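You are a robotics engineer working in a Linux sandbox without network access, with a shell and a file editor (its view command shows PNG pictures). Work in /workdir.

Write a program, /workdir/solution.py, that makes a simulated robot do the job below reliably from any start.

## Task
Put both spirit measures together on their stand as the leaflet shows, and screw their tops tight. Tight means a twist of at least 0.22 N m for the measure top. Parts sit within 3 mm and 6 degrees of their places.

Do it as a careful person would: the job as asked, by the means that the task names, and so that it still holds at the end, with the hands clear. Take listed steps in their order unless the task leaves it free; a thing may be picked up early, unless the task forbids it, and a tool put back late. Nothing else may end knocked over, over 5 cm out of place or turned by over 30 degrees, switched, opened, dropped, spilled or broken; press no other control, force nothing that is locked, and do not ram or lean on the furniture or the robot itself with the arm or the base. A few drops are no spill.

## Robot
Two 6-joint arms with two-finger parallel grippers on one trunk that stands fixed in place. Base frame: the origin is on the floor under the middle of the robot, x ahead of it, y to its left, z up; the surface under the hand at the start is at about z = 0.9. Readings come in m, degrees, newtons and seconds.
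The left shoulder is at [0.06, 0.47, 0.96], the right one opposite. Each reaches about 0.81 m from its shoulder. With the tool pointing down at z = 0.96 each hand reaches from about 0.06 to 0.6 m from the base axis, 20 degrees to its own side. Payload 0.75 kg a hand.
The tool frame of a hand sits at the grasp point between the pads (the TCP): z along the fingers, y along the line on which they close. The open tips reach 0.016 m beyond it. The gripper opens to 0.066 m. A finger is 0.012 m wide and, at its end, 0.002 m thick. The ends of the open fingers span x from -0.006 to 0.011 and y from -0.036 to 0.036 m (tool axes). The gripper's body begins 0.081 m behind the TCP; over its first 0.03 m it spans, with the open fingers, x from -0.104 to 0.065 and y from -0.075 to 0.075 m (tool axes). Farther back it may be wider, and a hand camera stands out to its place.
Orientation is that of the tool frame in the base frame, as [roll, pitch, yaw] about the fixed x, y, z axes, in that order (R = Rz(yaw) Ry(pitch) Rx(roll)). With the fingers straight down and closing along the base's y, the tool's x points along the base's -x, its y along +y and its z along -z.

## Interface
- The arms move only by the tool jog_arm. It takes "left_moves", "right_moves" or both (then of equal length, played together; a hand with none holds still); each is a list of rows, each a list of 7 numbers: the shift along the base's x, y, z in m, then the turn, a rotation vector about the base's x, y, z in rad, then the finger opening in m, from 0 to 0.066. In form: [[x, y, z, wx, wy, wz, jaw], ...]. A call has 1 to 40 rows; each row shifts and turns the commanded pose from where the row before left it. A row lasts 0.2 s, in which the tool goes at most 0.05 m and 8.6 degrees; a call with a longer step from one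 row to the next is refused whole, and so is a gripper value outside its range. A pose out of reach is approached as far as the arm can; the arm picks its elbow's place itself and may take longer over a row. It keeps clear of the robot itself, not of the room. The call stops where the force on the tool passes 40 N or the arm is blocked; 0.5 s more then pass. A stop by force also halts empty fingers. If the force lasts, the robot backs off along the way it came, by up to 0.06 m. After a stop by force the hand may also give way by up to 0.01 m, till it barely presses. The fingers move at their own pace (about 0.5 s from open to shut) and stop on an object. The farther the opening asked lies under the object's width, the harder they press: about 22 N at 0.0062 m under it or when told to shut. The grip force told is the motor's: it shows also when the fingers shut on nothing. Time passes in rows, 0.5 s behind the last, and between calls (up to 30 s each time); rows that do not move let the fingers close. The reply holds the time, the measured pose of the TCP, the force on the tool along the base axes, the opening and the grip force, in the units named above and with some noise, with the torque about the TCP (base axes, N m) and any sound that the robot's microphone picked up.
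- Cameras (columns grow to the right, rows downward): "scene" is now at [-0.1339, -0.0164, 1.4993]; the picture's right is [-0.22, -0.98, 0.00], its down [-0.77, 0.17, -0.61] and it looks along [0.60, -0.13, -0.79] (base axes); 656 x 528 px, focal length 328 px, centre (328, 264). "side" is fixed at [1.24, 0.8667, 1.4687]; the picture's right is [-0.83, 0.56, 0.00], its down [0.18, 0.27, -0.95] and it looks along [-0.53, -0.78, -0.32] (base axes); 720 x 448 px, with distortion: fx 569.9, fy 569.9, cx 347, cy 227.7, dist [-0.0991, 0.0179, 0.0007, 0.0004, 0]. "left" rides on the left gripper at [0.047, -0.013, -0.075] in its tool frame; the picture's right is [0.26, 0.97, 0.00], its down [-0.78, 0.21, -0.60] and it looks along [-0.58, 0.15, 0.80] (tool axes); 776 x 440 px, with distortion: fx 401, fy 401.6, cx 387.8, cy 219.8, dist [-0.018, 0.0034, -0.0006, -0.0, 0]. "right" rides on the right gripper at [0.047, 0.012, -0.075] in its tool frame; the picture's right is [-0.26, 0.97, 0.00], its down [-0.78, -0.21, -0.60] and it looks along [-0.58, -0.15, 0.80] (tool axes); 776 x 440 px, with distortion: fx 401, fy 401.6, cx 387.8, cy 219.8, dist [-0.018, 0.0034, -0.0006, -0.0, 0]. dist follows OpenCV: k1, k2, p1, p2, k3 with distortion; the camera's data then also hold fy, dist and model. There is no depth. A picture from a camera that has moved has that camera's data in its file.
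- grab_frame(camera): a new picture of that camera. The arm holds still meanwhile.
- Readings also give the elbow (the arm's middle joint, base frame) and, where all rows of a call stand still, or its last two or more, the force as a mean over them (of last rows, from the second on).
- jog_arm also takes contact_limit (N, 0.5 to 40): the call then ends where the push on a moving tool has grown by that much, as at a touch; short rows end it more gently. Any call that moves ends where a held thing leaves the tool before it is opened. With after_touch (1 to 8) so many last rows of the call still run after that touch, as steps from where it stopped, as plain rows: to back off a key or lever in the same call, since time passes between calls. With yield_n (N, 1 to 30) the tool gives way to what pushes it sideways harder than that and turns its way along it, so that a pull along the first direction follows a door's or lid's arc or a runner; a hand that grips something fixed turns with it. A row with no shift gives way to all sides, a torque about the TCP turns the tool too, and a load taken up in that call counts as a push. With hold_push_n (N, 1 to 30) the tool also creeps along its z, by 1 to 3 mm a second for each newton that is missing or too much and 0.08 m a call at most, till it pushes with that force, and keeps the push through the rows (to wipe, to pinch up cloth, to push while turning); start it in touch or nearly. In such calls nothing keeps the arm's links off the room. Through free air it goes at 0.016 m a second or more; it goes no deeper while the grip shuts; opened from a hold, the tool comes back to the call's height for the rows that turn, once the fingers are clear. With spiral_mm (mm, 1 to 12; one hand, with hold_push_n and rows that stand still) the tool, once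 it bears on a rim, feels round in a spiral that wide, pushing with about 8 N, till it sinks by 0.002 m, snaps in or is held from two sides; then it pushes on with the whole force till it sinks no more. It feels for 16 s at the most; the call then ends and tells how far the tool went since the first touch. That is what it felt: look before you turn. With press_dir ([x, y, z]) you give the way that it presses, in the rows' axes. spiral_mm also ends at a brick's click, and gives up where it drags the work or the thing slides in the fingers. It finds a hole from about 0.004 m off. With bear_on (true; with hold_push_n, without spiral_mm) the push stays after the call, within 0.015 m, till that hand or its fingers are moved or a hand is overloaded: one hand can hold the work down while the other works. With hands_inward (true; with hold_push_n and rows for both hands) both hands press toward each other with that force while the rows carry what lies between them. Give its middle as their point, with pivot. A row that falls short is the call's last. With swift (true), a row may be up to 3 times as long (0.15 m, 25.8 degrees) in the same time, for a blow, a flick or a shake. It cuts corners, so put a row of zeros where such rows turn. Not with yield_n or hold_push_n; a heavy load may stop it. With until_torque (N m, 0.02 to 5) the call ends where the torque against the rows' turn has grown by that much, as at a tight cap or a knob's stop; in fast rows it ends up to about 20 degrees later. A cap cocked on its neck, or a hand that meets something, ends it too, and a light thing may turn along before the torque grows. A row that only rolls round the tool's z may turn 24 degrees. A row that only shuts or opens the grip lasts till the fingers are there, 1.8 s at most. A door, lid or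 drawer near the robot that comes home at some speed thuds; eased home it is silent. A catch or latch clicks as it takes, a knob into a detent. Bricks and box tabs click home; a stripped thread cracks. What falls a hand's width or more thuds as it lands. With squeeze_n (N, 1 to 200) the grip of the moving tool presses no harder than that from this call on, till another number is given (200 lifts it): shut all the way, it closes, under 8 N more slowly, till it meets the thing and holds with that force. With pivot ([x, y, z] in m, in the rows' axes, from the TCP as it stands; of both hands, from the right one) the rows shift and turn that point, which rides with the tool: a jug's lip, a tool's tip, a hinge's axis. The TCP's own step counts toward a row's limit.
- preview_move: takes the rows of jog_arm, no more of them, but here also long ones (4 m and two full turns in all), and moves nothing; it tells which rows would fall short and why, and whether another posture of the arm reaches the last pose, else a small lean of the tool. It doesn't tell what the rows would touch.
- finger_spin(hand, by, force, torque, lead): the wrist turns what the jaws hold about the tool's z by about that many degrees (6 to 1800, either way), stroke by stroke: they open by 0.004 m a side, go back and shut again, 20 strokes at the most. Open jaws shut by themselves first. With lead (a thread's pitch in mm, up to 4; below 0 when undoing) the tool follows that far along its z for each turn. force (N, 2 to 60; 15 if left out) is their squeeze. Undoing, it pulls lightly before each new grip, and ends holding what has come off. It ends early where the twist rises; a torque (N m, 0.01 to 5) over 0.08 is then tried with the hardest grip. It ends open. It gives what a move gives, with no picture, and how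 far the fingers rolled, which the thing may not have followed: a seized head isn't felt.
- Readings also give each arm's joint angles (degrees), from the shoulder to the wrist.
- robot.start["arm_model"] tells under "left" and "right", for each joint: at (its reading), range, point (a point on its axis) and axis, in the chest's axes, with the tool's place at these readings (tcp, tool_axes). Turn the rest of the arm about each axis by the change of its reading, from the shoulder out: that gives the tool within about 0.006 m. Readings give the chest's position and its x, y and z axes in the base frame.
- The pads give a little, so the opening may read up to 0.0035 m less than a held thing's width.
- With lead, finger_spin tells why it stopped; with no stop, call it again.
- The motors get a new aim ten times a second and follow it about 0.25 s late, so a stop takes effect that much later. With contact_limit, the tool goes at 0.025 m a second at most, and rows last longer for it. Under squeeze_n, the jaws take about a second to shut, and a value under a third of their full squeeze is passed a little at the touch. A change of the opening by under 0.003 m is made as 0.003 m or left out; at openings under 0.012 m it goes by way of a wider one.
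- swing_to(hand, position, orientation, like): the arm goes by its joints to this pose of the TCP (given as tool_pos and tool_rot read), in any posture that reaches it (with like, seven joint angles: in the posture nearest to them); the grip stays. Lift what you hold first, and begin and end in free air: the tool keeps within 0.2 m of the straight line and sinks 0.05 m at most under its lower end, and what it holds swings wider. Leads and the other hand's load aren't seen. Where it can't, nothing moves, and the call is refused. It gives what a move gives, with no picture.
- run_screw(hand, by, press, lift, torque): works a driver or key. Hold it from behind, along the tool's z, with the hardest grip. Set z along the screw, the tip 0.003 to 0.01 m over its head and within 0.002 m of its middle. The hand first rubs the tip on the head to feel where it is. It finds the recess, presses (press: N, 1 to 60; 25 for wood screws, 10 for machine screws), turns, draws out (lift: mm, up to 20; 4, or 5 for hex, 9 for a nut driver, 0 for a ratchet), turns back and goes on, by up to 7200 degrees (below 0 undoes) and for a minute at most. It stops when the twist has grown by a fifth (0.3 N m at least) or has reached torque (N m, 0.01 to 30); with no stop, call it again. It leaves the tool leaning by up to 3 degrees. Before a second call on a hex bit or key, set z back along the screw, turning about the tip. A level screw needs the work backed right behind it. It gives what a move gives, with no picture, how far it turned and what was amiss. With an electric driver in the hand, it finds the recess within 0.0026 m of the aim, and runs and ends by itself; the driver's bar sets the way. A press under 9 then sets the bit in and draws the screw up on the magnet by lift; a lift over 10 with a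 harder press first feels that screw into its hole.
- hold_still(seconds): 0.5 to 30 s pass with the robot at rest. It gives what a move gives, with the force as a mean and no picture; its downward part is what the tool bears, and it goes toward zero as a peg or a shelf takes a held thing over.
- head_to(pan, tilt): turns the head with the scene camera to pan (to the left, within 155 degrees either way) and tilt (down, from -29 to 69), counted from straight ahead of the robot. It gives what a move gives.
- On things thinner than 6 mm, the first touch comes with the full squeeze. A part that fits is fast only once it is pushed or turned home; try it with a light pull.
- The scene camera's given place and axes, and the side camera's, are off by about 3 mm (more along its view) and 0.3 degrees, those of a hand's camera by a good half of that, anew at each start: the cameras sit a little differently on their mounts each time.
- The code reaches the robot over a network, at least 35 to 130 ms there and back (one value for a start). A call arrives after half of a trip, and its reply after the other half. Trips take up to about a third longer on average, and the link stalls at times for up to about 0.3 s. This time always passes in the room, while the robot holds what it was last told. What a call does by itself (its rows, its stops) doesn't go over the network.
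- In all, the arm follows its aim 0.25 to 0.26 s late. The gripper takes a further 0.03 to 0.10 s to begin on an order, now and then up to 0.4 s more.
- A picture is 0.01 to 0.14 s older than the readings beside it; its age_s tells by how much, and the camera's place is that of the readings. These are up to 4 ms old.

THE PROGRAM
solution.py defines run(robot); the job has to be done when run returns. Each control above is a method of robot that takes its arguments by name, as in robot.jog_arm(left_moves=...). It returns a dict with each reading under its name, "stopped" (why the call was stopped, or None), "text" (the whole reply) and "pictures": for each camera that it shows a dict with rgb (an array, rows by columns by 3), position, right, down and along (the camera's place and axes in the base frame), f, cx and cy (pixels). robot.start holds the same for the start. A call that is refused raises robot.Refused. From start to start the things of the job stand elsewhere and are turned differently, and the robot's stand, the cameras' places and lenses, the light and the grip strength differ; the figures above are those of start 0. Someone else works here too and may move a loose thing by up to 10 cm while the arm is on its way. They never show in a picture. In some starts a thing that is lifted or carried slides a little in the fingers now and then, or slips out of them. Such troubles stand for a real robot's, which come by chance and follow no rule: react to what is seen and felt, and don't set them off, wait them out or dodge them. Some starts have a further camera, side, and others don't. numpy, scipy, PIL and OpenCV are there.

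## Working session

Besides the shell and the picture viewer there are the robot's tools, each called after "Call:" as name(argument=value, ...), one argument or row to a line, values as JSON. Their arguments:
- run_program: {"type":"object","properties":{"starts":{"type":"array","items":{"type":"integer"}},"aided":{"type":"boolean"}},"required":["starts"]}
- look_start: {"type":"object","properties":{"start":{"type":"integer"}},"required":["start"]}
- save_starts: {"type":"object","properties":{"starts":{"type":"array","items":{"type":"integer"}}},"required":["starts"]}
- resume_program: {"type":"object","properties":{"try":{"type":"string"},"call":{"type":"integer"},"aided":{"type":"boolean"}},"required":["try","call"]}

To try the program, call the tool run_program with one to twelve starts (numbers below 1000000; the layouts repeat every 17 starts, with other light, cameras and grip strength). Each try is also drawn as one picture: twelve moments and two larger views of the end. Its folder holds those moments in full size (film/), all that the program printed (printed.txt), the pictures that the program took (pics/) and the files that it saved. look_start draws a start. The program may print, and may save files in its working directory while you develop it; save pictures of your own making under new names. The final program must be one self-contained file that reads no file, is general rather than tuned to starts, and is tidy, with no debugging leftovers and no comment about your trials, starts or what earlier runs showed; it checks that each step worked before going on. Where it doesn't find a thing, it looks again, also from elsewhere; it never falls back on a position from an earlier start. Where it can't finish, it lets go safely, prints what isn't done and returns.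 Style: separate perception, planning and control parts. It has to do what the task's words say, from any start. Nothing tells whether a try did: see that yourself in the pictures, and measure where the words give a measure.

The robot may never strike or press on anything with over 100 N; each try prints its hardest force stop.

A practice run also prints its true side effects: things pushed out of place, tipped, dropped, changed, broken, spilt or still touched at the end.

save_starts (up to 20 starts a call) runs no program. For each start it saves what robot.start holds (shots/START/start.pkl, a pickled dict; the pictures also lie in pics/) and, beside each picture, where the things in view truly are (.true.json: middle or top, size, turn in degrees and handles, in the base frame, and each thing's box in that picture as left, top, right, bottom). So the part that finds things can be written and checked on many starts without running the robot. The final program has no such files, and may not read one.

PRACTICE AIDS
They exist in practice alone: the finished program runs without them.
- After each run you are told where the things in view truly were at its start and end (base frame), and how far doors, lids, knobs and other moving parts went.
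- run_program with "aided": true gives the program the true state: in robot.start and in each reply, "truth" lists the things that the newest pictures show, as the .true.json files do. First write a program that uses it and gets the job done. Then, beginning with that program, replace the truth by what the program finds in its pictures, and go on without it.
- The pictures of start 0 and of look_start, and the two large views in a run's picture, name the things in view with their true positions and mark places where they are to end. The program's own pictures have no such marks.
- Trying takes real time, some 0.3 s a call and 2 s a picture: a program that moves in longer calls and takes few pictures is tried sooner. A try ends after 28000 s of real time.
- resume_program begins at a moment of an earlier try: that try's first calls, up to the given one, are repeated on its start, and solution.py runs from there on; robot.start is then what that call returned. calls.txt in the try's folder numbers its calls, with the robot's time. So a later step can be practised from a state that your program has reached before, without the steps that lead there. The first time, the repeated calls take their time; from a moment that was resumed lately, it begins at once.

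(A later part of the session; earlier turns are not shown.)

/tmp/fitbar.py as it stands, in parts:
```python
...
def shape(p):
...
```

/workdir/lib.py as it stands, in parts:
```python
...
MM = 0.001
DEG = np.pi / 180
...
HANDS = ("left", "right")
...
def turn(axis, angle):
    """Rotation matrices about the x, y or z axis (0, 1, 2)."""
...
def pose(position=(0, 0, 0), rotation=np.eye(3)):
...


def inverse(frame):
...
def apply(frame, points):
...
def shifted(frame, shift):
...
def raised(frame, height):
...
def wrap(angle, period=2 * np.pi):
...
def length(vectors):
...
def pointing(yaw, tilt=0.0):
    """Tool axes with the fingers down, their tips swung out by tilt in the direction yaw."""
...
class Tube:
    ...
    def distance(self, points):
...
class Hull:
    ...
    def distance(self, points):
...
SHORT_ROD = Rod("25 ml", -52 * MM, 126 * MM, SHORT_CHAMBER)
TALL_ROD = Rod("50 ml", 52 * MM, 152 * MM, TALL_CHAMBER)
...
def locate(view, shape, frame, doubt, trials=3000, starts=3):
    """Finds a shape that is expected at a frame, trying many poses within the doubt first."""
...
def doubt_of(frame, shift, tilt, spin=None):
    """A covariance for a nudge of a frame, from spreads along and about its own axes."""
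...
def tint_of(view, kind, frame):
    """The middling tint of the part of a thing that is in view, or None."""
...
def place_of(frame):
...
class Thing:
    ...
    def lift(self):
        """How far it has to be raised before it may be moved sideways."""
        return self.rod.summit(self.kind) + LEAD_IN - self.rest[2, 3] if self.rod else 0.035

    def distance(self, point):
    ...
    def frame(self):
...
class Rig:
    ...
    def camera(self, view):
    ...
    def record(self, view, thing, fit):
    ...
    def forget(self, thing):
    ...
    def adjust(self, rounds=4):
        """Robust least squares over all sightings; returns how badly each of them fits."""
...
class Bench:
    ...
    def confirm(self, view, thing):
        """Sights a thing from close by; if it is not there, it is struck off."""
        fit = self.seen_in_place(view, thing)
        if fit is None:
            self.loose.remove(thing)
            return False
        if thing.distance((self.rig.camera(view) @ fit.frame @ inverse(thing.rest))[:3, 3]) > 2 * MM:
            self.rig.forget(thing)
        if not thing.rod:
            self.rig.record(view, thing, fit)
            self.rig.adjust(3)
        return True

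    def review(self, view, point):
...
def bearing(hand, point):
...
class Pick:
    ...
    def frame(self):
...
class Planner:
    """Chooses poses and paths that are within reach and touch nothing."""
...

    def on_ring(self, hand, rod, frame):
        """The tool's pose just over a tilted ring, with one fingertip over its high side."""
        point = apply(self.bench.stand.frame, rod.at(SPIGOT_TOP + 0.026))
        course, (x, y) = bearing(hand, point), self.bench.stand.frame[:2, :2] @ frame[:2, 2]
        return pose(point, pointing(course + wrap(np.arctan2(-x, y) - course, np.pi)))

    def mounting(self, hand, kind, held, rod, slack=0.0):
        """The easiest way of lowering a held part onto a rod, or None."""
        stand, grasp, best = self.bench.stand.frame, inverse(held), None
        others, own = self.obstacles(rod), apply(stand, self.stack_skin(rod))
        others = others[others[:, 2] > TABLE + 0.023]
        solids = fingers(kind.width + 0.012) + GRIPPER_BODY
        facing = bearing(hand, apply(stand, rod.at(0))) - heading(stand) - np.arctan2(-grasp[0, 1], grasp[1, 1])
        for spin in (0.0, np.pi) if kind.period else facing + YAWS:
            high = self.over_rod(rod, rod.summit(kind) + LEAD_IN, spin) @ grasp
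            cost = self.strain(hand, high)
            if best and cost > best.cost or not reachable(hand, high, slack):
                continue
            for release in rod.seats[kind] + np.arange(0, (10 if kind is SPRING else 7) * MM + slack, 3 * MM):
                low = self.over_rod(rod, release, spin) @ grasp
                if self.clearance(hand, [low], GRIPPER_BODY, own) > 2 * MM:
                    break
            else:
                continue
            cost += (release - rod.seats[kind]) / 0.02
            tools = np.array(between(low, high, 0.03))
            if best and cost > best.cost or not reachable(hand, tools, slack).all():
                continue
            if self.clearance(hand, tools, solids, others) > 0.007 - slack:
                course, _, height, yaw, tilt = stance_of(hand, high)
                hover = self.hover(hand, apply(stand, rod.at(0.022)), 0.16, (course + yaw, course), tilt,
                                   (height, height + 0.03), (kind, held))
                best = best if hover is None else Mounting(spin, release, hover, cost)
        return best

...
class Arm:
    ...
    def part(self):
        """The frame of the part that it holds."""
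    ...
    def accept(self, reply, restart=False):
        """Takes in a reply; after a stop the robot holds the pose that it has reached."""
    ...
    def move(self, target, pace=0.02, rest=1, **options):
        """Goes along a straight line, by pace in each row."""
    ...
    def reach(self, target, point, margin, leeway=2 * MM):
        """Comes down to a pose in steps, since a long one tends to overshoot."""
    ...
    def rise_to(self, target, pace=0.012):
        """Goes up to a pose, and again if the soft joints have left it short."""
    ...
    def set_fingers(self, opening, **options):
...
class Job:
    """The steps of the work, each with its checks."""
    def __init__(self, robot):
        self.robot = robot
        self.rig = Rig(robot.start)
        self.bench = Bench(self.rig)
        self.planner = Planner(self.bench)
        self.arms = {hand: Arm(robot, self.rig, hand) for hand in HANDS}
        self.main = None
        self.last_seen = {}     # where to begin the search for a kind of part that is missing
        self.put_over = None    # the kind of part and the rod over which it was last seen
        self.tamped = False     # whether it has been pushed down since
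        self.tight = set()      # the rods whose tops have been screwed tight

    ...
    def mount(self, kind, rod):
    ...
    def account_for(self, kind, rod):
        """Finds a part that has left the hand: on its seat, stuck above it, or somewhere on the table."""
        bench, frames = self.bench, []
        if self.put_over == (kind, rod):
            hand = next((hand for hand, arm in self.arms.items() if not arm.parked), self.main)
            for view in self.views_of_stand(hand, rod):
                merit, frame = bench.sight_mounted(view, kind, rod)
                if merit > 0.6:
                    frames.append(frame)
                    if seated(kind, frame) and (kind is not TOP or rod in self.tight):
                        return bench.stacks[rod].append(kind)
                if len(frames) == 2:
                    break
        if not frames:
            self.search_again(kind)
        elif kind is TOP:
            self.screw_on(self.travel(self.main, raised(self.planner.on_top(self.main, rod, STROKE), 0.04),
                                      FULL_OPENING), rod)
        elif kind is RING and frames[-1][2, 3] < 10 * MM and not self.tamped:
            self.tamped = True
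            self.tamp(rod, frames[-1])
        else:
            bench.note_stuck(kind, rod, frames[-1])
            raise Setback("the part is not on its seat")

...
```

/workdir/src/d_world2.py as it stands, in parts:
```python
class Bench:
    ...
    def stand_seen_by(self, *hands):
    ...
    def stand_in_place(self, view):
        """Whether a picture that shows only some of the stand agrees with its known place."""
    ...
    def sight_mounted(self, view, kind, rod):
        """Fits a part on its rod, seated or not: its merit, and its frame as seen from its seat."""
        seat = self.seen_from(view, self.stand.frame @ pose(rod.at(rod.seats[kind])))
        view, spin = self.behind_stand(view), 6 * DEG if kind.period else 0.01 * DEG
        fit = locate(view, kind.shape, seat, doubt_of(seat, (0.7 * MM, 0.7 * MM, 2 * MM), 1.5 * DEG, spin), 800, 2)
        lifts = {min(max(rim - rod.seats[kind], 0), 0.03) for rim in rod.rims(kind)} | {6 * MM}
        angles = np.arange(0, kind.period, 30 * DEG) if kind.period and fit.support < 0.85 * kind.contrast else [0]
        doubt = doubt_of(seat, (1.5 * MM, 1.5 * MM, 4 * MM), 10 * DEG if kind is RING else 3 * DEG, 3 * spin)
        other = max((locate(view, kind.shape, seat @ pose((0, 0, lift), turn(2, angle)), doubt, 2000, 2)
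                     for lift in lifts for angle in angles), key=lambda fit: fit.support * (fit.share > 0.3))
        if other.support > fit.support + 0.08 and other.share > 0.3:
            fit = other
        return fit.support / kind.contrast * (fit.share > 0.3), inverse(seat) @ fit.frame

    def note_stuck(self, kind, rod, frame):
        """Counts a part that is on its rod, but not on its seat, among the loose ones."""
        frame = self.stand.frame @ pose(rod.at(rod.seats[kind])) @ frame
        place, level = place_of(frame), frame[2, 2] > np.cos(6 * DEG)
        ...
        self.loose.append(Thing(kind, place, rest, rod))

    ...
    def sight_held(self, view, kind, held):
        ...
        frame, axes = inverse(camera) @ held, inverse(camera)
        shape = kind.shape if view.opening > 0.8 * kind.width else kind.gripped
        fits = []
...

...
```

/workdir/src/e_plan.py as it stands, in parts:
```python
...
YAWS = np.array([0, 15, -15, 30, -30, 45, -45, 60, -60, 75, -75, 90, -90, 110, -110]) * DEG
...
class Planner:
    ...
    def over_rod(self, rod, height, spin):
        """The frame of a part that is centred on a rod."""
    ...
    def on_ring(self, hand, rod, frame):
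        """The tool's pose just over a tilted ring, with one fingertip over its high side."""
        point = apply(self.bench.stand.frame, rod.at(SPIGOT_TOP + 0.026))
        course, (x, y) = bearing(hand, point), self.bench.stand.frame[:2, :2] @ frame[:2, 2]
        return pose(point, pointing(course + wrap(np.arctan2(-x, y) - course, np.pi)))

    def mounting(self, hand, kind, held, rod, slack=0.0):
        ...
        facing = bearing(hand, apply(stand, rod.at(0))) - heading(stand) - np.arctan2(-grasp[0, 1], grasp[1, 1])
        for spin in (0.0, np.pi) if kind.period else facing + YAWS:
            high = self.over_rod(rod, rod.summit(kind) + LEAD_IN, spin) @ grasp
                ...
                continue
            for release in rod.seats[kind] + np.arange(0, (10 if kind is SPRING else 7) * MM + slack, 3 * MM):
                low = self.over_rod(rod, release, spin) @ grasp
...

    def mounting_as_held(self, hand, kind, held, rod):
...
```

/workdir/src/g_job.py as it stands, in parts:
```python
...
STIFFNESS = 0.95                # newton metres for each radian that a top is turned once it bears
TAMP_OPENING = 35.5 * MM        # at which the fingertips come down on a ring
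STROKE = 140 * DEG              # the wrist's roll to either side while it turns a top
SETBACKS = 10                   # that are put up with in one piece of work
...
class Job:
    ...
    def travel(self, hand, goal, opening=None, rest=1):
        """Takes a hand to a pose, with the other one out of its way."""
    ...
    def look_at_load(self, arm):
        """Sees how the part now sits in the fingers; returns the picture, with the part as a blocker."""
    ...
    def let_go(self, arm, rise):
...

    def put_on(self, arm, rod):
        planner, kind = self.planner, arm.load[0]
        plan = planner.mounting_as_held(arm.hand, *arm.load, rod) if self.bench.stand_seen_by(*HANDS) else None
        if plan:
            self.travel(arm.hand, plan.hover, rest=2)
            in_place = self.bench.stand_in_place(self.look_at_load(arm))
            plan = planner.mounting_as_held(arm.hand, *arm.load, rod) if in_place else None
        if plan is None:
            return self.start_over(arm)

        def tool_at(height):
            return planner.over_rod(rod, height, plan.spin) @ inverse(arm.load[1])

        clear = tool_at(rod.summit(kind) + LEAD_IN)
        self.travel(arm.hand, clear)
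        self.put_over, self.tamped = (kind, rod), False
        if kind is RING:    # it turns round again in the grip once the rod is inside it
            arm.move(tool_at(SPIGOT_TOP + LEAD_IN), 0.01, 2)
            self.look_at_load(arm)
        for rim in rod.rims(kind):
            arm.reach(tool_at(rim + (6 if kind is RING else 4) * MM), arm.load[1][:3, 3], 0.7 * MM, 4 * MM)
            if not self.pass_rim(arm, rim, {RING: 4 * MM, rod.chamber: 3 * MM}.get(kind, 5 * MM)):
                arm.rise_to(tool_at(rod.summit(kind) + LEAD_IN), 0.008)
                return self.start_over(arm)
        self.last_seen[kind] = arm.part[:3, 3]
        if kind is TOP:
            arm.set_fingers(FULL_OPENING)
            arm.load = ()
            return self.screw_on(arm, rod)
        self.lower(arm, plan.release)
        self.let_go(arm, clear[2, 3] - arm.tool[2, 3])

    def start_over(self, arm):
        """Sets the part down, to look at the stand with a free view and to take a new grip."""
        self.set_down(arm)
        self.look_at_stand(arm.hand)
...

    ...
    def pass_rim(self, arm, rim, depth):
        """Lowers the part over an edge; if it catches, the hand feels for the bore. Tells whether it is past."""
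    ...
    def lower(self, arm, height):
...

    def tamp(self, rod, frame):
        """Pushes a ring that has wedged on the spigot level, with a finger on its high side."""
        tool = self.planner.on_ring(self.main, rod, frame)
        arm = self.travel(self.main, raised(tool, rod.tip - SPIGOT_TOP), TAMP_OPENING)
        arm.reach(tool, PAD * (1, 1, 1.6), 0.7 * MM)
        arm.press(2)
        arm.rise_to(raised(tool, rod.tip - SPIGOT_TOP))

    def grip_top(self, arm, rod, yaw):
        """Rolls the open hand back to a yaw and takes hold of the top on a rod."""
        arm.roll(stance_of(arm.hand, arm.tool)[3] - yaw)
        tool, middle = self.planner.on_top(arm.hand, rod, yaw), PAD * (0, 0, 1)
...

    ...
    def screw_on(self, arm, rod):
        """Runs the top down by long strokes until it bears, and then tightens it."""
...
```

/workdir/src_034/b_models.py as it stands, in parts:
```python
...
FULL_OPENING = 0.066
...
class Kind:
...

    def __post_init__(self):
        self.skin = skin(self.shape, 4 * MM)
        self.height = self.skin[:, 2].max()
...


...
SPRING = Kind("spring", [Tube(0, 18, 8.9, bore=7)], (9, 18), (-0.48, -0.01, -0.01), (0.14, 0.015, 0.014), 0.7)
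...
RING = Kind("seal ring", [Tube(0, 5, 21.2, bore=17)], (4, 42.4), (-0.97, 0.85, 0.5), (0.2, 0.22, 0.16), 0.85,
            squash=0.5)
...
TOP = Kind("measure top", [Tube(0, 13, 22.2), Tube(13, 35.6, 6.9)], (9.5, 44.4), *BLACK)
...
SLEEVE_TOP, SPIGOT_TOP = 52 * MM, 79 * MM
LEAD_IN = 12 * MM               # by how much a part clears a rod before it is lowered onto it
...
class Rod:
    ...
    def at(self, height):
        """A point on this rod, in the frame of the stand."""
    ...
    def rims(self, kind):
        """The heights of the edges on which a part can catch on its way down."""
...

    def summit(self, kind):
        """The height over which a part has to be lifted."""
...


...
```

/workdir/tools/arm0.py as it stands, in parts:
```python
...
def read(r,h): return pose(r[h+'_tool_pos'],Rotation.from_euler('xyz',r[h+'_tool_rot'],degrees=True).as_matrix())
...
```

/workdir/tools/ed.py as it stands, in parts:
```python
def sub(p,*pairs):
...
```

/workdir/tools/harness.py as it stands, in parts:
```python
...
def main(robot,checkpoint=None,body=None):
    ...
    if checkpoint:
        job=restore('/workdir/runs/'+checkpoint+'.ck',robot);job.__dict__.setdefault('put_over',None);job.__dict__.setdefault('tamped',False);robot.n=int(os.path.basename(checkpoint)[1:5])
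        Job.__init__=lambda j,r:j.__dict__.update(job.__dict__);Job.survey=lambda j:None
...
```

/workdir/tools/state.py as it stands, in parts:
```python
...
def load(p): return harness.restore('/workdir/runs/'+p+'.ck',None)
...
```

```bash
cd /workdir; cat > /tmp/e2.py <<'EOF'
import sys; sys.path.insert(0,'tools')
from ed import sub
sub('src/b_models.py',
('''    def summit(self, kind):''','''    def mishaps(self, kind):
        """Frames, as seen from its seat, near which a part may lie that has not gone home."""
        lifts = sorted({min(max(rim - self.seats[kind], 0), 0.03) for rim in self.rims(kind)} | {6 * MM})
        angles = np.arange(0, kind.period, 30 * DEG) if kind.period else [0]
        frames = [pose((0, 0, lift), turn(2, angle)) for lift in lifts for angle in angles]
        hanging = pose((7 * MM, 0, 5 * MM), turn(1, 33 * DEG))
        return frames + [pose(rotation=turn(2, k * 45 * DEG)) @ hanging for k in range(8) if kind is RING]

    def summit(self, kind):'''),
('''        """How far it has to be raised before it may be moved sideways."""
        return self.rod.summit(self.kind) + LEAD_IN - self.rest[2, 3] if self.rod else 0.035
''','''        """How far it has to be raised to be free; a ring is left round its rod, or it would spring out."""
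        if self.rod is None:
            return 0.035
        return (SPIGOT_TOP if self.kind is RING else self.rod.summit(self.kind)) + LEAD_IN - self.rest[2, 3]
'''),
('''LENS = ''','''TIPS = np.array([3, 0, 16]) * MM        # the same for the fingertips
LENS = '''),
('''    def __post_init__(self):
        self.skin =''','''    def squashed(self, opening):
        """Whether fingers with this opening have it pressed out of shape."""
        return self.squash < 1 and opening < 0.8 * self.width

    def __post_init__(self):
        self.skin ='''))
s=open('src/d_world2.py').read()
a=s.index('        fit = locate(view, kind.shape, seat, doubt_of(seat, (0.7');b=s.index('    def note_stuck')
s=s[:a]+'''
        def merit(fit):
            """The rim of the valve body looks much like a ring, but it is not red."""
            tint = tint_of(view, kind, fit.frame)
            return fit.support / kind.contrast * (fit.share > 0.3 and (kind is not RING or tint[1] > 0.3))

        doubt = doubt_of(seat, (0.7 * MM, 0.7 * MM, 2 * MM), 1.5 * DEG, spin)
        fit = locate(view, kind.shape, seat, doubt, 800, 2)
        doubt = doubt_of(seat, (1.5 * MM, 1.5 * MM, 4 * MM), 10 * DEG if kind is RING else 3 * DEG, 3 * spin)
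        other = max((locate(view, kind.shape, seat @ frame, doubt, 2000, 2) for frame in rod.mishaps(kind)), key=merit)
        if merit(other) > merit(fit) + 0.08 / kind.contrast:
            fit = other
        return merit(fit), inverse(seat) @ fit.frame

'''+s[b:]
s=s.replace('''            tint = tint_of(view, kind, fit.frame)
            return fit.support / kind.contrast * (fit.share > 0.3 and (kind is not RING or tint[1] > 0.3))
''','''            tint = tint_of(view, kind, fit.frame)
            if fit.share < 0.3 or kind is RING and (tint is None or tint[1] < 0.3):
                return 0.0
            return fit.support / kind.contrast
''').replace('shape = kind.shape if view.opening > 0.8 * kind.width else kind.gripped','shape = kind.gripped if kind.squashed(view.opening) else kind.shape')
open('src/d_world2.py','w').write(s)
sub('src/e_plan.py',
('''        """The tool's pose just over a tilted ring, with one fingertip over its high side."""
        point = apply(self.bench.stand.frame, rod.at(SPIGOT_TOP + 0.026))
''','''        """The tool's pose with the fingertips at the top of the spigot, one on the high side of a tilted ring."""
        point = apply(self.bench.stand.frame, rod.at(SPIGOT_TOP))
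'''),
('''        return pose(point, pointing(course + wrap(np.arctan2(-x, y) - course, np.pi)))''',
 '''        return pose(point, pointing(course + wrap(np.arctan2(-x, y) - course, np.pi))) @ pose(-TIPS)'''),
('''            for release in rod.seats[kind] + np.arange(0, (10 if kind is SPRING else 7) * MM + slack, 3 * MM):''',
 '''            for release in rod.seats[kind] + np.arange(lowest, highest + slack, 3 * MM):'''),
('''        for spin in (0.0, np.pi) if kind.period else facing + YAWS:''','''        lowest, highest = {SPRING: (0, 10 * MM), RING: (4 * MM, 8 * MM)}.get(kind, (0, 7 * MM))
        for spin in (0.0, np.pi) if kind.period else facing + YAWS:'''))
s=open('src/g_job.py').read()
a=s.index('    def put_on(');b=s.index('    def start_over')
s=s[:a]+'''    def put_on(self, arm, rod):
        planner, kind = self.planner, arm.load[0]
        threaded = kind is RING and not kind.squashed(arm.gap)      # it is round whenever the rod is inside it
        plan = planner.mounting_as_held(arm.hand, *arm.load, rod) if self.bench.stand_seen_by(*HANDS) else None
        if plan and not threaded:
            self.travel(arm.hand, plan.hover, rest=2)
            in_place = self.bench.stand_in_place(self.look_at_load(arm))
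            plan = planner.mounting_as_held(arm.hand, *arm.load, rod) if in_place else None
        if plan is None:
            return self.start_over(arm)

        def tool_at(height):
            return planner.over_rod(rod, height, plan.spin) @ inverse(arm.load[1])

        clear = tool_at(rod.summit(kind) + LEAD_IN)
        if not threaded:
            self.travel(arm.hand, clear)
        self.put_over, self.tamped = (kind, rod), False
        if kind is RING:
            arm.move(tool_at(SPIGOT_TOP + LEAD_IN), 0.01, 2)
            self.look_at_load(arm)
        for rim in rod.rims(kind):
            arm.reach(tool_at(rim + (6 if kind is RING else 4) * MM), arm.load[1][:3, 3], 0.7 * MM, 4 * MM)
            if kind is not RING and not self.pass_rim(arm, rim, 3 * MM if kind is rod.chamber else 5 * MM):
                arm.rise_to(clear, 0.008)
                return self.start_over(arm)
        self.last_seen[kind] = arm.part[:3, 3]
        if kind is TOP:
            arm.set_fingers(FULL_OPENING)
            arm.load = ()
            return self.screw_on(arm, rod)
        self.lower(arm, plan.release)
        self.let_go(arm, clear[2, 3] - arm.tool[2, 3])

'''+s[b:]
a=s.index('    def tamp(');b=s.index('    def grip_top')
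s=s[:a]+'''    def tamp(self, rod, frame):
        """Frees a ring that has caught on the spigot: a fingertip pushes its high side down and outwards."""
        tool = self.planner.on_ring(self.main, rod, frame)
        above = raised(tool, rod.tip + LEAD_IN - SPIGOT_TOP)
        arm = self.travel(self.main, above, 0.031)
        arm.reach(raised(tool, 8 * MM), TIPS, 0.7 * MM)
        arm.move(raised(tool, -4 * MM), 0.003, 2)
        arm.set_fingers(0.036)
        arm.rise_to(above)

'''+s[b:]
s=s.replace('''TAMP_OPENING = 35.5 * MM        # at which the fingertips come down on a ring
''','')
open('src/g_job.py','w').write(s)
EOF
python /tmp/e2.py; sh tools/build.sh; python -c "import lib"
```

```text
Traceback (most recent call last):
  File "/tmp/e2.py", line 3, in <module>
    sub('src/b_models.py',
    ~~~^^^^^^^^^^^^^^^^^^^
    ('''    def summit(self, kind):''','''    def mishaps(self, kind):
    ^^^^^^^^^^^^^^^^^^^^^^^^^^^^^^^^^^^^^^^^^^^^^^^^^^^^^^^^^^^^^^^^^^
    ...<22 lines>...
        def __post_init__(self):
        ^^^^^^^^^^^^^^^^^^^^^^^^
            self.skin ='''))
            ^^^^^^^^^^^^^^^^
  File "/workdir/tools/ed.py", line 4, in sub
    assert s.count(a)==1,(p,a,s.count(a))
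           ^^^^^^^^^^^^^
AssertionError: ('/workdir/src/b_models.py', '        """How far it has to be raised before it may be moved sideways."""\n        return self.rod.summit(self.kind) + LEAD_IN - self.rest[2, 3] if self.rod else 0.035\n', 0)
```

Call:
resume_program(
  try="034_start152",
  call=298,
  aided=true,
)

```text
start 152: the program ran to its end; ended at 814 s after 104 calls; force stops 0; side effects: none; picture: runs/036_start152/film.png
truly, at the start (base frame, m): measure stand middle [0.378, -0.004, 0.976], turned -95.0 degrees; push bar middle [0.39, 0.159, 0.906], turned -150.0 degrees; spring middle [0.301, -0.091, 0.909], turned -141.0 degrees; valve body middle [0.468, -0.177, 0.913], turned -174.0 degrees; seal ring middle [0.408, -0.371, 0.915], turned -81.0 degrees; plunger middle [0.354, 0.221, 0.91], turned -151.0 degrees; short chamber middle [0.349, 0.358, 0.921], turned -116.0 degrees; cork collar middle [0.386, -0.571, 0.91], turned -113.0 degrees; push bar middle [0.377, -0.253, 0.906], turned 145.0 degrees; spring middle [0.3, 0.044, 0.909], turned -107.0 degrees; valve body middle [0.304, -0.462, 0.913], turned -67.0 degrees; seal ring middle [0.419, -0.446, 0.915], turned -81.0 degrees; plunger middle [0.34, 0.281, 0.91], turned -170.0 degrees; tall chamber middle [0.359, -0.182, 0.934], turned 87.0 degrees; cork collar middle [0.283, -0.227, 0.91], turned -107.0 degrees; measure top middle [0.289, -0.547, 0.918], turned -135.0 degrees
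truly, at the end (base frame, m): measure stand middle [0.376, -0.156, 0.976], turned -90.0 degrees; push bar middle [0.375, -0.104, 0.928], turned -90.0 degrees; valve body middle [0.377, -0.208, 0.966], turned -179.0 degrees; seal ring middle [0.314, -0.073, 0.902], turned -61.0 degrees; plunger middle [0.354, 0.221, 0.91], turned -151.0 degrees; short chamber middle [0.349, 0.358, 0.921], turned -116.0 degrees; cork collar middle [0.386, -0.571, 0.91], turned -113.0 degrees; push bar middle [0.376, -0.208, 0.928], turned -92.0 degrees; spring middle [0.376, -0.209, 0.943], turned -133.0 degrees; valve body middle [0.376, -0.104, 0.966], turned 51.0 degrees; seal ring middle [0.376, -0.208, 0.969], turned 38.0 degrees; plunger middle [0.34, 0.281, 0.91], turned -170.0 degrees; tall chamber middle [0.356, -0.313, 0.934], turned 72.0 degrees; cork collar middle [0.283, -0.227, 0.91], turned -107.0 degrees; measure top middle [0.289, -0.547, 0.918], turned -135.0 degrees; measure top middle [0.303, -0.365, 0.918], turned -151.0 degrees
Not done: plunger on the 25 ml rod, plunger on the 50 ml rod, short chamber on the 25 ml rod, tall chamber on the 50 ml rod, measure top on the 25 ml rod, measure top on the 50 ml rod, cork collar on the 25 ml rod, cork collar on the 50 ml rod
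```

```bash
cd /workdir; cut -c1-200 runs/036_start152/log.txt | head -70; python tools/calls.py 036_start152 5 14 | cut -c1-200
```

```text
 284     0 == seal ring 25 ml
 286   608   stand 2mm sup 0.69 share 0.95 off 0.4 yaw -0.1
 286   608   seat 1.02 [  0.    0.6   6.3 -11.4 -10.4  -0. ] [([0.378, -0.103, 0.975], -130.0, 15)]
 288   611   stand 2mm sup 0.69 share 0.88 off 1.0 yaw -0.2
 288   611   seat 1.00 [  0.4   1.    7.1 -11.4 -10.4   0. ] [([0.378, -0.103, 0.975], -130.0, 15)]
 288   611 !! tamp
 291   619   reach 2 [ 0.2 -0.2  1.1]
 292   620   ~ 1s dz -1.1 None []
 295   626   stand 2mm sup 0.69 share 0.94 off 0.3 yaw -0.1
 295   626   seat 1.02 [  0.4   0.2   6.6 -11.6 -10.4  -0. ] [([0.378, -0.103, 0.975], -130.0, 15)]
 297   629   stand 2mm sup 0.68 share 0.86 off 0.6 yaw -0.3
 297   629   seat 1.03 [  0.4   0.8   6.3 -11.5 -10.5   0. ] [([0.378, -0.103, 0.975], -130.0, 15)]
 297   629 !! Setback advance the part is not on its seat
 297   629   draw back
 299   632 pick seal ring right [ 375.5 -102. ] [-1.2  4.5]
 301   636   see 1.03 [-0.6  0.1 -0.2] 
 303   639   see 0.92 [-0.6  0.1 -0.1] 
 306   643   reach 3 [-0.1  0.4  0.3]
 309   649 !! stop stopped in row 7 (right hand): the held thing left the tool; the commanded pose is now the measured 
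 309   649 !! Bump pick_up stopped in row 7 (right hand): the held thing left the tool; the commanded pose is now the measured one
 309   649   draw back
 316   669   stand 2mm sup 0.72 share 0.85 off 0.6 yaw -0.1
 316   669   seat 1.09 [ 1.  -2.5  6.9 20.   9.2 -0. ] [([0.373, -0.106, 0.976], -134.0, 22)]
 318   676   stand 2mm sup 0.68 share 1.00 off 0.3 yaw -0.1
 318   676   seat 1.05 [ 1.4 -1.3  5.3 19.3  9.   0. ] [([0.373, -0.106, 0.976], -134.0, 22)]
 318   676 !! Setback advance the part is not on its seat
 318   676   draw back
 320   678 pick seal ring right [ 373.4 -103. ] [-17.3  41.1]
 322   682   see 1.01 [-1.2  0.1  1.2] 
 324   685   see 0.88 [-2.4 -0.6  1.2] 
 326   687   reach 2 [-0.1 -0.3 -0.3]
 329   694 !! stop stopped in row 7 (right hand): the held thing left the tool; the commanded pose is now the measured 
 329   694 !! Bump pick_up stopped in row 7 (right hand): the held thing left the tool; the commanded pose is now the measured one
 329   694   draw back
 337   715   stand 2mm sup 0.69 share 0.87 off 0.3 yaw -0.0
 337   715   seat 1.04 [ 2.  -3.5  2.4 20.4 30.6 -0. ] [([0.371, -0.111, 0.974], -146.0, 38)]
 339   719   stand 2mm sup 0.71 share 1.00 off 0.3 yaw -0.1
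 339   719   seat 0.96 [ 5.  -1.   2.8 21.9 30.3 -0.1] [([0.371, -0.111, 0.974], -146.0, 38)]
 339   719 !! Setback advance the part is not on its seat
 339   719   draw back
 341   722 pick seal ring right [ 373.7 -106.6] [-45.3  56.9]
 343   725   see 1.05 [-2.  -1.4  1.2] 
 345   728   see 0.85 [-4.  -1.6  1.7] 
 347   732   reach 2 [ 0.1 -0.4  0.2]
 351   737   held 0.26 0.30 [-1.4 -0.1 -1.1  0.3 -1.6  0. ] gap 37.7
 352   740 !! stop stopped in row 4 (right hand): the held thing left the tool; the commanded pose is now the measured 
 352   740 !! Bump put_on stopped in row 4 (right hand): the held thing left the tool; the commanded pose is now the measured one
 352   740   draw back
 359   763   stand 2mm sup 0.70 share 1.00 off 1.1 yaw 0.3
 359   763   seat 0.90 [ 0.2 -0.7 -5.1 -2.2  0.4 -0. ] []
 359   763 == seal ring 50 ml
 359   763 pick seal ring right [ 417.7 -443.6] [-85.1  10. ]
 361   770   see 0.97 [-1.   2.2  0.3] 
 363   772   see 0.93 [0.2 0.3 0.6] 
 365   775   reach 2 [0.8 0.2 0.9]
 369   781   held 0.71 0.76 [ 1.5  0.8 -0.1 -0.  -1.8  0.7] gap 19.4
 371   786   held 0.70 0.73 [ 0.4  0.1 -0.5  0.  -0.9  0.6] gap 19.4
 371   786   stand 2mm sup 0.68 share 0.28 off 0.7 yaw 0.4
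 374   792   held 0.66 0.68 [-0.3 -0.   0.3  0.3  2.4 -0. ] gap 41.3
 379   799   reach 5 [ 0.3  0.3 -1.4]
 380   801   rim 79 [-0.3  0.3  4.6] -> [-0.9  0.7 -4.8]
 382   804   let go [-1.2  1.2 70.5] gap 41.3
 387   810   stand 2mm sup 0.63 share 0.91 off 1.1 yaw 0.5
 387   810   seat 1.02 [ 0.  -0.3 -0.2 -0.8 -0.5 -0. ] [([0.376, -0.208, 0.969], 38.0, 0)]
 388   814 end cpu 31
5 616 jog_ r 15 [ 26.5 167.5 -35.7] j36 | [ 376.9 -100.  1056.3] g36.0 F [7.1 9.  5.1] 
6 618 jog_ r 7 [  4.1  -0.4 -49.4] j36 | [ 377.9 -100.8 1005.8] g36.0 F [6.2 8.7 3.2] 
7 619 jog_ r 3 [-1.6  1.3  2.4] j36 | [ 378.4 -100.7 1005.6] g36.0 F [7.6 8.7 2.3] 
8 620 jog_ r 2 [0. 0. 0.] j36 | [ 378.6 -100.  1004.5] g36.0 F [6.7 8.8 3.7] 
9 621 jog_ r 5 [ 0.4 -1.  41.4] j36 | [ 377.3 -102.1 1055.7] g36.0 F [-6.8 -7.6 -6.2] 
10 626 jog_ r 18 [ -98.1 -133.    58.9] j66 | [ 282.7 -232.6 1116.4] g66.0 F [4.4 4.1 3.5] 
11 grab_frame {'camera': 'right'} []
12 629 jog_ r 10 [ 69.4 -35.9 -13. ] j66 | [ 347.7 -271.8 1105.4] g66.0 F [-5.  -1.3 -5.7] 
13 grab_frame {'camera': 'right'} []
14 630 jog_ r 2 [0. 0. 0.] j66 | [ 348.  -271.8 1105.9] g66.0 F [-4.8 -1.5 -4.6] 
```

```bash
cd /workdir; python - <<'EOF'
s=open('/tmp/e2.py').read()
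s=s.replace("""('''        \"\"\"How far it has""",""")
sub('src/d_world.py',('''        \"\"\"How far it has""",1).replace("""('''LENS = '''""",""")
sub('src/b_models.py',('''LENS = '''""",1)
open('/tmp/e2.py','w').write(s)
EOF
python /tmp/e2.py && sh tools/build.sh && python -c "import lib" && grep -c 'mishaps\|squashed\|TIPS' lib.py
```

```text
9
```

Call:
resume_program(
  try="034_start152",
  call=298,
  aided=true,
)

```text
start 152: the program ran to its end; ended at 678 s after 40 calls; force stops 0; side effects: none; picture: runs/037_start152/film.png
truly, at the start (base frame, m): measure stand middle [0.378, -0.004, 0.976], turned -95.0 degrees; push bar middle [0.39, 0.159, 0.906], turned -150.0 degrees; spring middle [0.301, -0.091, 0.909], turned -141.0 degrees; valve body middle [0.468, -0.177, 0.913], turned -174.0 degrees; seal ring middle [0.408, -0.371, 0.915], turned -81.0 degrees; plunger middle [0.354, 0.221, 0.91], turned -151.0 degrees; short chamber middle [0.349, 0.358, 0.921], turned -116.0 degrees; cork collar middle [0.386, -0.571, 0.91], turned -113.0 degrees; push bar middle [0.377, -0.253, 0.906], turned 145.0 degrees; spring middle [0.3, 0.044, 0.909], turned -107.0 degrees; valve body middle [0.304, -0.462, 0.913], turned -67.0 degrees; seal ring middle [0.419, -0.446, 0.915], turned -81.0 degrees; plunger middle [0.34, 0.281, 0.91], turned -170.0 degrees; tall chamber middle [0.359, -0.182, 0.934], turned 87.0 degrees; cork collar middle [0.283, -0.227, 0.91], turned -107.0 degrees; measure top middle [0.289, -0.547, 0.918], turned -135.0 degrees
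truly, at the end (base frame, m): measure stand middle [0.377, -0.156, 0.976], turned -90.0 degrees; push bar middle [0.376, -0.104, 0.928], turned -90.0 degrees; valve body middle [0.377, -0.207, 0.966], turned -179.0 degrees; seal ring middle [0.378, -0.103, 0.969], turned -129.0 degrees; plunger middle [0.354, 0.221, 0.91], turned -151.0 degrees; short chamber middle [0.349, 0.358, 0.921], turned -116.0 degrees; cork collar middle [0.386, -0.571, 0.91], turned -113.0 degrees; push bar middle [0.377, -0.208, 0.928], turned -92.0 degrees; spring middle [0.377, -0.209, 0.943], turned -133.0 degrees; valve body middle [0.377, -0.104, 0.966], turned -26.0 degrees; seal ring middle [0.377, -0.208, 0.969], turned 40.0 degrees; plunger middle [0.34, 0.281, 0.91], turned -170.0 degrees; tall chamber middle [0.356, -0.313, 0.934], turned 72.0 degrees; cork collar middle [0.283, -0.227, 0.91], turned -107.0 degrees; measure top middle [0.289, -0.547, 0.918], turned -135.0 degrees; measure top middle [0.303, -0.365, 0.918], turned -151.0 degrees
Not done: plunger on the 25 ml rod, plunger on the 50 ml rod, short chamber on the 25 ml rod, tall chamber on the 50 ml rod, measure top on the 25 ml rod, measure top on the 50 ml rod, cork collar on the 25 ml rod, cork collar on the 50 ml rod
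```

```bash
cd /workdir; cut -c1-200 runs/037_start152/log.txt | head -70; python tools/calls.py 037_start152 5 14 | cut -c1-200
```

```text
 284     0 == seal ring 25 ml
 286   608   stand 2mm sup 0.69 share 0.95 off 0.4 yaw -0.1
 286   608   seat 1.03 [  0.    0.6   6.3 -11.4 -10.4   0. ] [([0.378, -0.103, 0.975], -130.0, 15)]
 288   611   stand 2mm sup 0.69 share 0.88 off 0.9 yaw -0.2
 288   611   seat 1.00 [ -0.2   1.1   6.6 -11.3 -10.3  -0. ] [([0.378, -0.103, 0.975], -130.0, 15)]
 288   611 !! tamp
 291   619   reach 2 [ 0.7 -0.   0.1]
 296   629   stand 2mm sup 0.71 share 0.95 off 0.5 yaw -0.1
 296   629   seat 1.03 [ 0.2  0.4  1.2 -0.2 -0.3 -0. ] [([0.378, -0.103, 0.969], -129.0, 0)]
 296   629 == seal ring 50 ml
 296   629 pick seal ring right [ 417.7 -443.6] [-85.1  10. ]
 298   635   see 0.97 [-1.2  2.3  0.5] 
 300   637   see 0.95 [0.1 0.5 0.6] 
 302   641   reach 2 [-1.  -0.4 -0.8]
 306   646   held 0.65 0.67 [ 1.7  0.7  0.4 -0.1 -0.9  1.3] gap 19.4
 308   651   held 0.70 0.68 [ 0.2 -0.  -0.2 -0.1 -1.1  0.9] gap 19.4
 308   651   stand 2mm sup 0.66 share 0.28 off 0.6 yaw -0.0
 311   658   held 0.61 0.63 [-0.1 -0.   0.4 -0.8  1.   0. ] gap 41.3
 317   665   reach 6 [-0.2 -0.  -1.2]
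 319   668   let go [-0.6  0.5 70.5] gap 41.3
 323   673   stand 2mm sup 0.65 share 0.91 off 0.5 yaw -0.2
 323   673   seat 1.00 [-0.3 -0.3  0.1 -0.7 -0.1 -0. ] [([0.377, -0.208, 0.969], 40.0, 0)]
 324   678 end cpu 6
5 616 jog_ r 13 [ 26.5 173.3 -44.9] j31 | [ 374.7  -98.7 1058. ] g31.0 F [-7.1 -8.4 -5.3] 
6 618 jog_ r 7 [  1.6  -2.7 -38.5] j31 | [ 375.6  -98.  1005.5] g31.0 F [6.8 9.3 3.1] 
7 619 jog_ r 4 [  1.6   1.  -15.6] j31 | [ 376.8  -98.3 1002.6] g31.0 F [2.7 3.5 2.4] 
8 621 jog_ r 7 [ -1.    0.9 -14.1] j31 | [376.8 -98.  996.4] g32.4 F [ 0.6  1.  15.2] 
9 622 jog_ r 2 [0. 0. 0.] j36 | [377.1 -96.7 992.8] g36.5 F [0.9 1.4 4.4] 
10 624 jog_ r 7 [-1.9 -0.4 64.3] j36 | [ 375.1  -99.  1052. ] g36.2 F [-7.3 -9.4 -5.2] 
11 629 jog_ r 20 [ -94.6 -139.2   58.8] j66 | [ 282.6 -236.2 1112.3] g66.0 F [3.2 3.1 4.7] 
12 grab_frame {'camera': 'right'} []
13 635 jog_ r 21 [ 142.1 -172.9 -117.4] j66 | [ 418.4 -409.2  996.7] g66.0 F [-7.4 -1.  -1.4] 
14 grab_frame {'camera': 'right'} []
```

```bash
cd /workdir; cat > solution.py <<'EOF'
import os; os.environ['OMP_NUM_THREADS']=os.environ['OPENBLAS_NUM_THREADS']='1'
import sys; sys.path[:0]=['/workdir','/workdir/tools']
import harness,lib
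from lib import *
lib.cv2.setNumThreads(1)
def body(j):
    a=j.arms['right'];a.load=();a.accept(j.robot.start,restart=True);a.opening=FULL_OPENING
    j.put_over=(RING,SHORT_ROD);j.tamped=True
    j.mount(RING,SHORT_ROD)
    off=[np.array([4,-3,0])*MM];over=Planner.over_rod;lg=Job.let_go
    Planner.over_rod=lambda p,r,h,s:shifted(over(p,r,h,s),off[0])
    def let_go(j,a,r): off[0]=np.zeros(3);lg(j,a,r)
    Job.let_go=let_go
    j.mount(RING,TALL_ROD)
def run(robot): harness.main(robot,'034_start152/c0284p',body)
EOF
```

```text
(no output)
```

Call:
resume_program(
  try="034_start152",
  call=298,
  aided=true,
)

```text
start 152: the program ran to its end; ended at 768 s after 101 calls; force stops 0; side effects: none; picture: runs/038_start152/film.png
truly, at the start (base frame, m): measure stand middle [0.378, -0.004, 0.976], turned -95.0 degrees; push bar middle [0.39, 0.159, 0.906], turned -150.0 degrees; spring middle [0.301, -0.091, 0.909], turned -141.0 degrees; valve body middle [0.468, -0.177, 0.913], turned -174.0 degrees; seal ring middle [0.408, -0.371, 0.915], turned -81.0 degrees; plunger middle [0.354, 0.221, 0.91], turned -151.0 degrees; short chamber middle [0.349, 0.358, 0.921], turned -116.0 degrees; cork collar middle [0.386, -0.571, 0.91], turned -113.0 degrees; push bar middle [0.377, -0.253, 0.906], turned 145.0 degrees; spring middle [0.3, 0.044, 0.909], turned -107.0 degrees; valve body middle [0.304, -0.462, 0.913], turned -67.0 degrees; seal ring middle [0.419, -0.446, 0.915], turned -81.0 degrees; plunger middle [0.34, 0.281, 0.91], turned -170.0 degrees; tall chamber middle [0.359, -0.182, 0.934], turned 87.0 degrees; cork collar middle [0.283, -0.227, 0.91], turned -107.0 degrees; measure top middle [0.289, -0.547, 0.918],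 turned -135.0 degrees
truly, at the end (base frame, m): measure stand middle [0.374, -0.159, 0.976], turned -89.0 degrees; push bar middle [0.373, -0.107, 0.928], turned -89.0 degrees; valve body middle [0.375, -0.211, 0.966], turned 178.0 degrees; seal ring middle [0.373, -0.107, 0.969], turned -81.0 degrees; plunger middle [0.354, 0.221, 0.91], turned -151.0 degrees; short chamber middle [0.349, 0.358, 0.921], turned -116.0 degrees; cork collar middle [0.386, -0.571, 0.91], turned -113.0 degrees; push bar middle [0.376, -0.211, 0.928], turned -91.0 degrees; spring middle [0.376, -0.211, 0.943], turned -132.0 degrees; valve body middle [0.373, -0.107, 0.966], turned 22.0 degrees; seal ring middle [0.375, -0.212, 0.969], turned 32.0 degrees; plunger middle [0.34, 0.281, 0.91], turned -170.0 degrees; tall chamber middle [0.356, -0.313, 0.934], turned 72.0 degrees; cork collar middle [0.283, -0.227, 0.91], turned -107.0 degrees; measure top middle [0.289, -0.547, 0.918], turned -135.0 degrees; measure top middle [0.303, -0.365, 0.918], turned -151.0 degrees
Not done: plunger on the 25 ml rod, plunger on the 50 ml rod, short chamber on the 25 ml rod, tall chamber on the 50 ml rod, measure top on the 25 ml rod, measure top on the 50 ml rod, cork collar on the 25 ml rod, cork collar on the 50 ml rod
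```

```bash
cd /workdir; cut -c1-200 runs/038_start152/log.txt | grep -v ' stand ' | head -90
```

```text
 284     0 == seal ring 25 ml
 286   608   seat 1.04 [ -3.8   3.9   2.  -17.2   7.9 134.2] [([0.378, -0.103, 0.975], -130.0, 15)]
 288   611   seat 1.00 [  -2.8    1.7    4.5    5.7  -18.3 -129.5] [([0.378, -0.103, 0.975], -130.0, 15)]
 288   611 !! Setback advance the part is not on its seat
 288   611   draw back
 290   614 pick seal ring right [376.4 -98.8] [-14.4   4.8]
 292   619   see 1.03 [-1.1 -2.6  0.7] 
 294   622   see 0.88 [-1.2 -2.5  1. ] 
 299   628   reach 5 [-0.7  0.7  0. ]
 304   634   held 0.31 0.51 [ -5.3  -1.1  -0.7   2.6 -12.3   0.9] gap 35.5
 306   637   held 0.57 0.57 [-1.9 -0.3 -1.  -0.2  1.8 -0.1] gap 34.8
 314   646   reach 8 [-0.9 -0.1  3.5]
 315   648   let go [-0.1 -0.9 74. ] gap 29.3
 319   655   seat 1.01 [-0.1 -0.   0.  -0.9  0.1 -0. ] [([0.373, -0.107, 0.969], -81.0, 0)]
 319   655 == seal ring 50 ml
 319   655 pick seal ring right [ 417.7 -443.6] [-85.1  10. ]
 321   663   see 0.95 [-1.6  2.3  0.3] 
 323   665   see 0.93 [0.3 0.3 0.6] 
 325   668   reach 2 [ 0.8  0.2 -0.4]
 329   674   held 0.74 0.75 [ 1.4  0.6 -0.1 -0.3 -2.1  0.1] gap 19.4
 331   679   held 0.74 0.75 [ 0.4 -0.  -0.4 -0.2 -0.9  0. ] gap 19.4
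 334   685   held 0.66 0.67 [-0.2 -0.   0.3  0.1  2.2  0. ] gap 41.3
 339   691   reach 5 [ 0.4 -0.4 -2. ]
 341   695   let go [ 1.5  4.1 70.9] gap 39.8
 346   701   seat 1.04 [  1.8   3.1   6.2 -11.5  18.3  43.4] [([0.379, -0.214, 0.976], 42.0, 21)]
 348   705   seat 1.09 [  2.6   2.    8.2 -11.7  18.2  43.4] [([0.379, -0.214, 0.976], 42.0, 21)]
 348   705 !! tamp
 356   718   reach 7 [-0.3 -0.1 -0.3]
 361   726   seat 1.06 [  0.9   0.7   7.3 -18.4   6.9  -0. ] [([0.377, -0.212, 0.976], 47.0, 19)]
 363   730   seat 1.08 [-1.1  1.5  4.8 -8.3 20.1 91.3] [([0.377, -0.212, 0.976], 47.0, 19)]
 363   730 !! Setback advance the part is not on its seat
 363   730   draw back
 365   732 pick seal ring right [ 375.  -207.7] [13.3  4.5]
 367   736   see 0.86 [-0.4 -1.9  1.6] 
 369   738   see 0.90 [-0.4 -2.1  1.5] 
 371   741   reach 2 [-0.3 -0.   1.2]
 375   747   held 0.41 0.71 [-1.8  0.7  1.3 -1.4 -0.7 -0.2] gap 42.2
 377   749   held 0.66 0.67 [-0.3 -0.1  0.4 -0.3  0.4  0. ] gap 42.0
 379   752   reach 2 [-0.4 -0.1  0.1]
 380   754   let go [ 0.5 -0.8 70.6] gap 42.0
 384   762   seat 1.03 [ 0.4 -0.3 -0.1 -0.6  0.1  0. ] [([0.375, -0.212, 0.969], 32.0, 0)]
 385   768 end cpu 12
```

```bash
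cd /workdir; grep -n 'class Tube' -A48 src/a_geometry.py | grep -n -A14 'def skin'; cat > /tmp/e3.py <<'EOF'
import sys; sys.path.insert(0,'tools')
from ed import sub
s=open('src/e_plan.py').read()
a=s.index('    def on_ring(');b=s.index('    def mounting(self')
s=s[:a]+'''    def on_ring(self, hand, rod, frame):
        """The tool's pose and opening with which a fingertip comes down on the caught side of a ring."""
        edge = apply(frame, turn(2, np.arange(72) * 5 * DEG) @ (RING.shape[0].bore + MM, 0, RING.height))
        x, y = self.bench.stand.frame[:2, :2] @ edge[np.argmax(edge[:, 2] - length(edge[:, :2])), :2]
        point = apply(self.bench.stand.frame, rod.at(SPIGOT_TOP))
        yaw = bearing(hand, point) + wrap(np.arctan2(-x, y) - bearing(hand, point), np.pi)
        return pose(point, pointing(yaw)) @ pose(-TIPS), np.clip(2 * np.hypot(x, y), 0.016, 0.032)

'''+s[b:]
open('src/e_plan.py','w').write(s)
sub('src/g_job.py',
('''        tool = self.planner.on_ring(self.main, rod, frame)
''','''        tool, opening = self.planner.on_ring(self.main, rod, frame)
'''),
('''above, 0.031)''','''above, opening)'''),
('''        arm.reach(raised(tool, 8 * MM), TIPS''','''        arm.reach(raised(tool, 10 * MM), TIPS'''),
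('''        elif kind is RING and frames[-1][2, 3] < 10 * MM and not self.tamped:
            self.tamped = True
''','''        elif kind is RING and self.tamps < 2:
            self.tamps += 1
'''),
('''self.put_over, self.tamped = (kind, rod), False''','''self.put_over, self.tamps = (kind, rod), 0'''),
('''        self.tamped = False     # whether it has been pushed down since''','''        self.tamps = 0          # how often it has been pushed down since'''))
sub('src/d_world2.py',
('''        doubt = doubt_of(seat, (1.5 * MM, 1.5 * MM, 4 * MM), 10 * DEG if kind is RING else 3 * DEG, 3 * spin)
''','''        shift, tilt = ((2.5, 2.5, 1.2), 10 * DEG) if kind is RING else ((1.5, 1.5, 4), 3 * DEG)
        doubt = doubt_of(seat, np.multiply(shift, MM), tilt, 3 * spin)
'''),
('''        if thing.distance((self.rig.camera(view) @ fit.frame @ inverse(thing.rest))[:3, 3]) > 2 * MM:
            self.rig.forget(thing)
        if not thing.rod:
            self.rig.record(view, thing, fit)
            self.rig.adjust(3)
        return True
''','''        place = place_of(self.rig.camera(view) @ fit.frame @ inverse(thing.rest))
        if thing.rod:
            thing.place = place
            return True
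        if thing.distance(place) > 2 * MM:
            self.rig.forget(thing)
        self.rig.record(view, thing, fit)
        self.rig.adjust(3)
        return True
'''))
EOF
python /tmp/e3.py; sed -i "s/setdefault('tamped',False)/setdefault('tamps',0)/" tools/harness.py; sh tools/build.sh; python -c "
import lib
from lib import *
print(RING.shape[0].__dict__.keys(), RING.shape[0].bore, (turn(2, np.arange(72) * 5 * DEG) @ (1,0,1)).shape)"
cat > solution.py <<'EOF'
import os; os.environ['OMP_NUM_THREADS']=os.environ['OPENBLAS_NUM_THREADS']='1'
import sys; sys.path[:0]=['/workdir','/workdir/tools']
import harness,lib
from lib import *
lib.cv2.setNumThreads(1)
def body(j):
    off=[0];over=Planner.over_rod;lg=Job.let_go
    Planner.over_rod=lambda p,r,h,s:shifted(over(p,r,h,s),off[0])
    def let_go(j,a,r): off[0]=np.zeros(3);lg(j,a,r)
    Job.let_go=let_go
    off[0]=np.array([-4,4,0])*MM
    j.mount(RING,SHORT_ROD)
    off[0]=np.array([6,6,0])*MM
    j.mount(RING,TALL_ROD)
def run(robot): harness.main(robot,'034_start152/c0284p',body)
EOF
```

```text
48:163-    def skin(self, step):
49-164-        angle = np.linspace(0, 2 * np.pi, max(6, int(2 * np.pi * self.radius / step)), endpoint=False)
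dict_keys(['base', 'height', 'bore', 'clear', 'radius', 'top_radius']) 0.017 (72, 3)
```

Call:
resume_program(
  try="034_start152",
  call=284,
  aided=true,
)

```text
start 152: the program ran to its end; ended at 3995 s after 1441 calls; force stops 0; side effects: ms seal0 on the floor; picture: runs/039_start152/film.png
truly, at the start (base frame, m): measure stand middle [0.378, -0.004, 0.976], turned -95.0 degrees; push bar middle [0.39, 0.159, 0.906], turned -150.0 degrees; spring middle [0.301, -0.091, 0.909], turned -141.0 degrees; valve body middle [0.468, -0.177, 0.913], turned -174.0 degrees; seal ring middle [0.408, -0.371, 0.915], turned -81.0 degrees; plunger middle [0.354, 0.221, 0.91], turned -151.0 degrees; short chamber middle [0.349, 0.358, 0.921], turned -116.0 degrees; cork collar middle [0.386, -0.571, 0.91], turned -113.0 degrees; push bar middle [0.377, -0.253, 0.906], turned 145.0 degrees; spring middle [0.3, 0.044, 0.909], turned -107.0 degrees; valve body middle [0.304, -0.462, 0.913], turned -67.0 degrees; seal ring middle [0.419, -0.446, 0.915], turned -81.0 degrees; plunger middle [0.34, 0.281, 0.91], turned -170.0 degrees; tall chamber middle [0.359, -0.182, 0.934], turned 87.0 degrees; cork collar middle [0.283, -0.227, 0.91], turned -107.0 degrees; measure top middle [0.289, -0.547, 0.918], turned -135.0 degrees
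truly, at the end (base frame, m): measure stand middle [0.377, -0.156, 0.976], turned -90.0 degrees; push bar middle [0.376, -0.104, 0.928], turned -90.0 degrees; spring middle [0.377, -0.104, 0.943], turned -132.0 degrees; valve body middle [0.377, -0.208, 0.966], turned -179.0 degrees; seal ring middle [-1.088, -0.141, 0.021], turned 180.0 degrees; plunger middle [0.354, 0.221, 0.91], turned -151.0 degrees; short chamber middle [0.349, 0.358, 0.921], turned -116.0 degrees; cork collar middle [0.386, -0.571, 0.91], turned -113.0 degrees; push bar middle [0.377, -0.208, 0.928], turned -92.0 degrees; spring middle [0.377, -0.209, 0.943], turned -133.0 degrees; valve body middle [0.377, -0.104, 0.966], turned -29.0 degrees; seal ring middle [0.419, -0.444, 0.915], turned -81.0 degrees; plunger middle [0.34, 0.281, 0.91], turned -170.0 degrees; tall chamber middle [0.356, -0.313, 0.934], turned 72.0 degrees; cork collar middle [0.283, -0.227, 0.91], turned -107.0 degrees; measure top middle [0.289, -0.547, 0.918], turned -135.0 degrees
Cannot finish: the seal ring does not go onto the 25 ml rod
Not done: seal ring on the 25 ml rod, seal ring on the 50 ml rod, plunger on the 25 ml rod, plunger on the 50 ml rod, short chamber on the 25 ml rod, tall chamber on the 50 ml rod, measure top on the 25 ml rod, measure top on the 50 ml rod, cork collar on the 25 ml rod, cork collar on the 50 ml rod
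```

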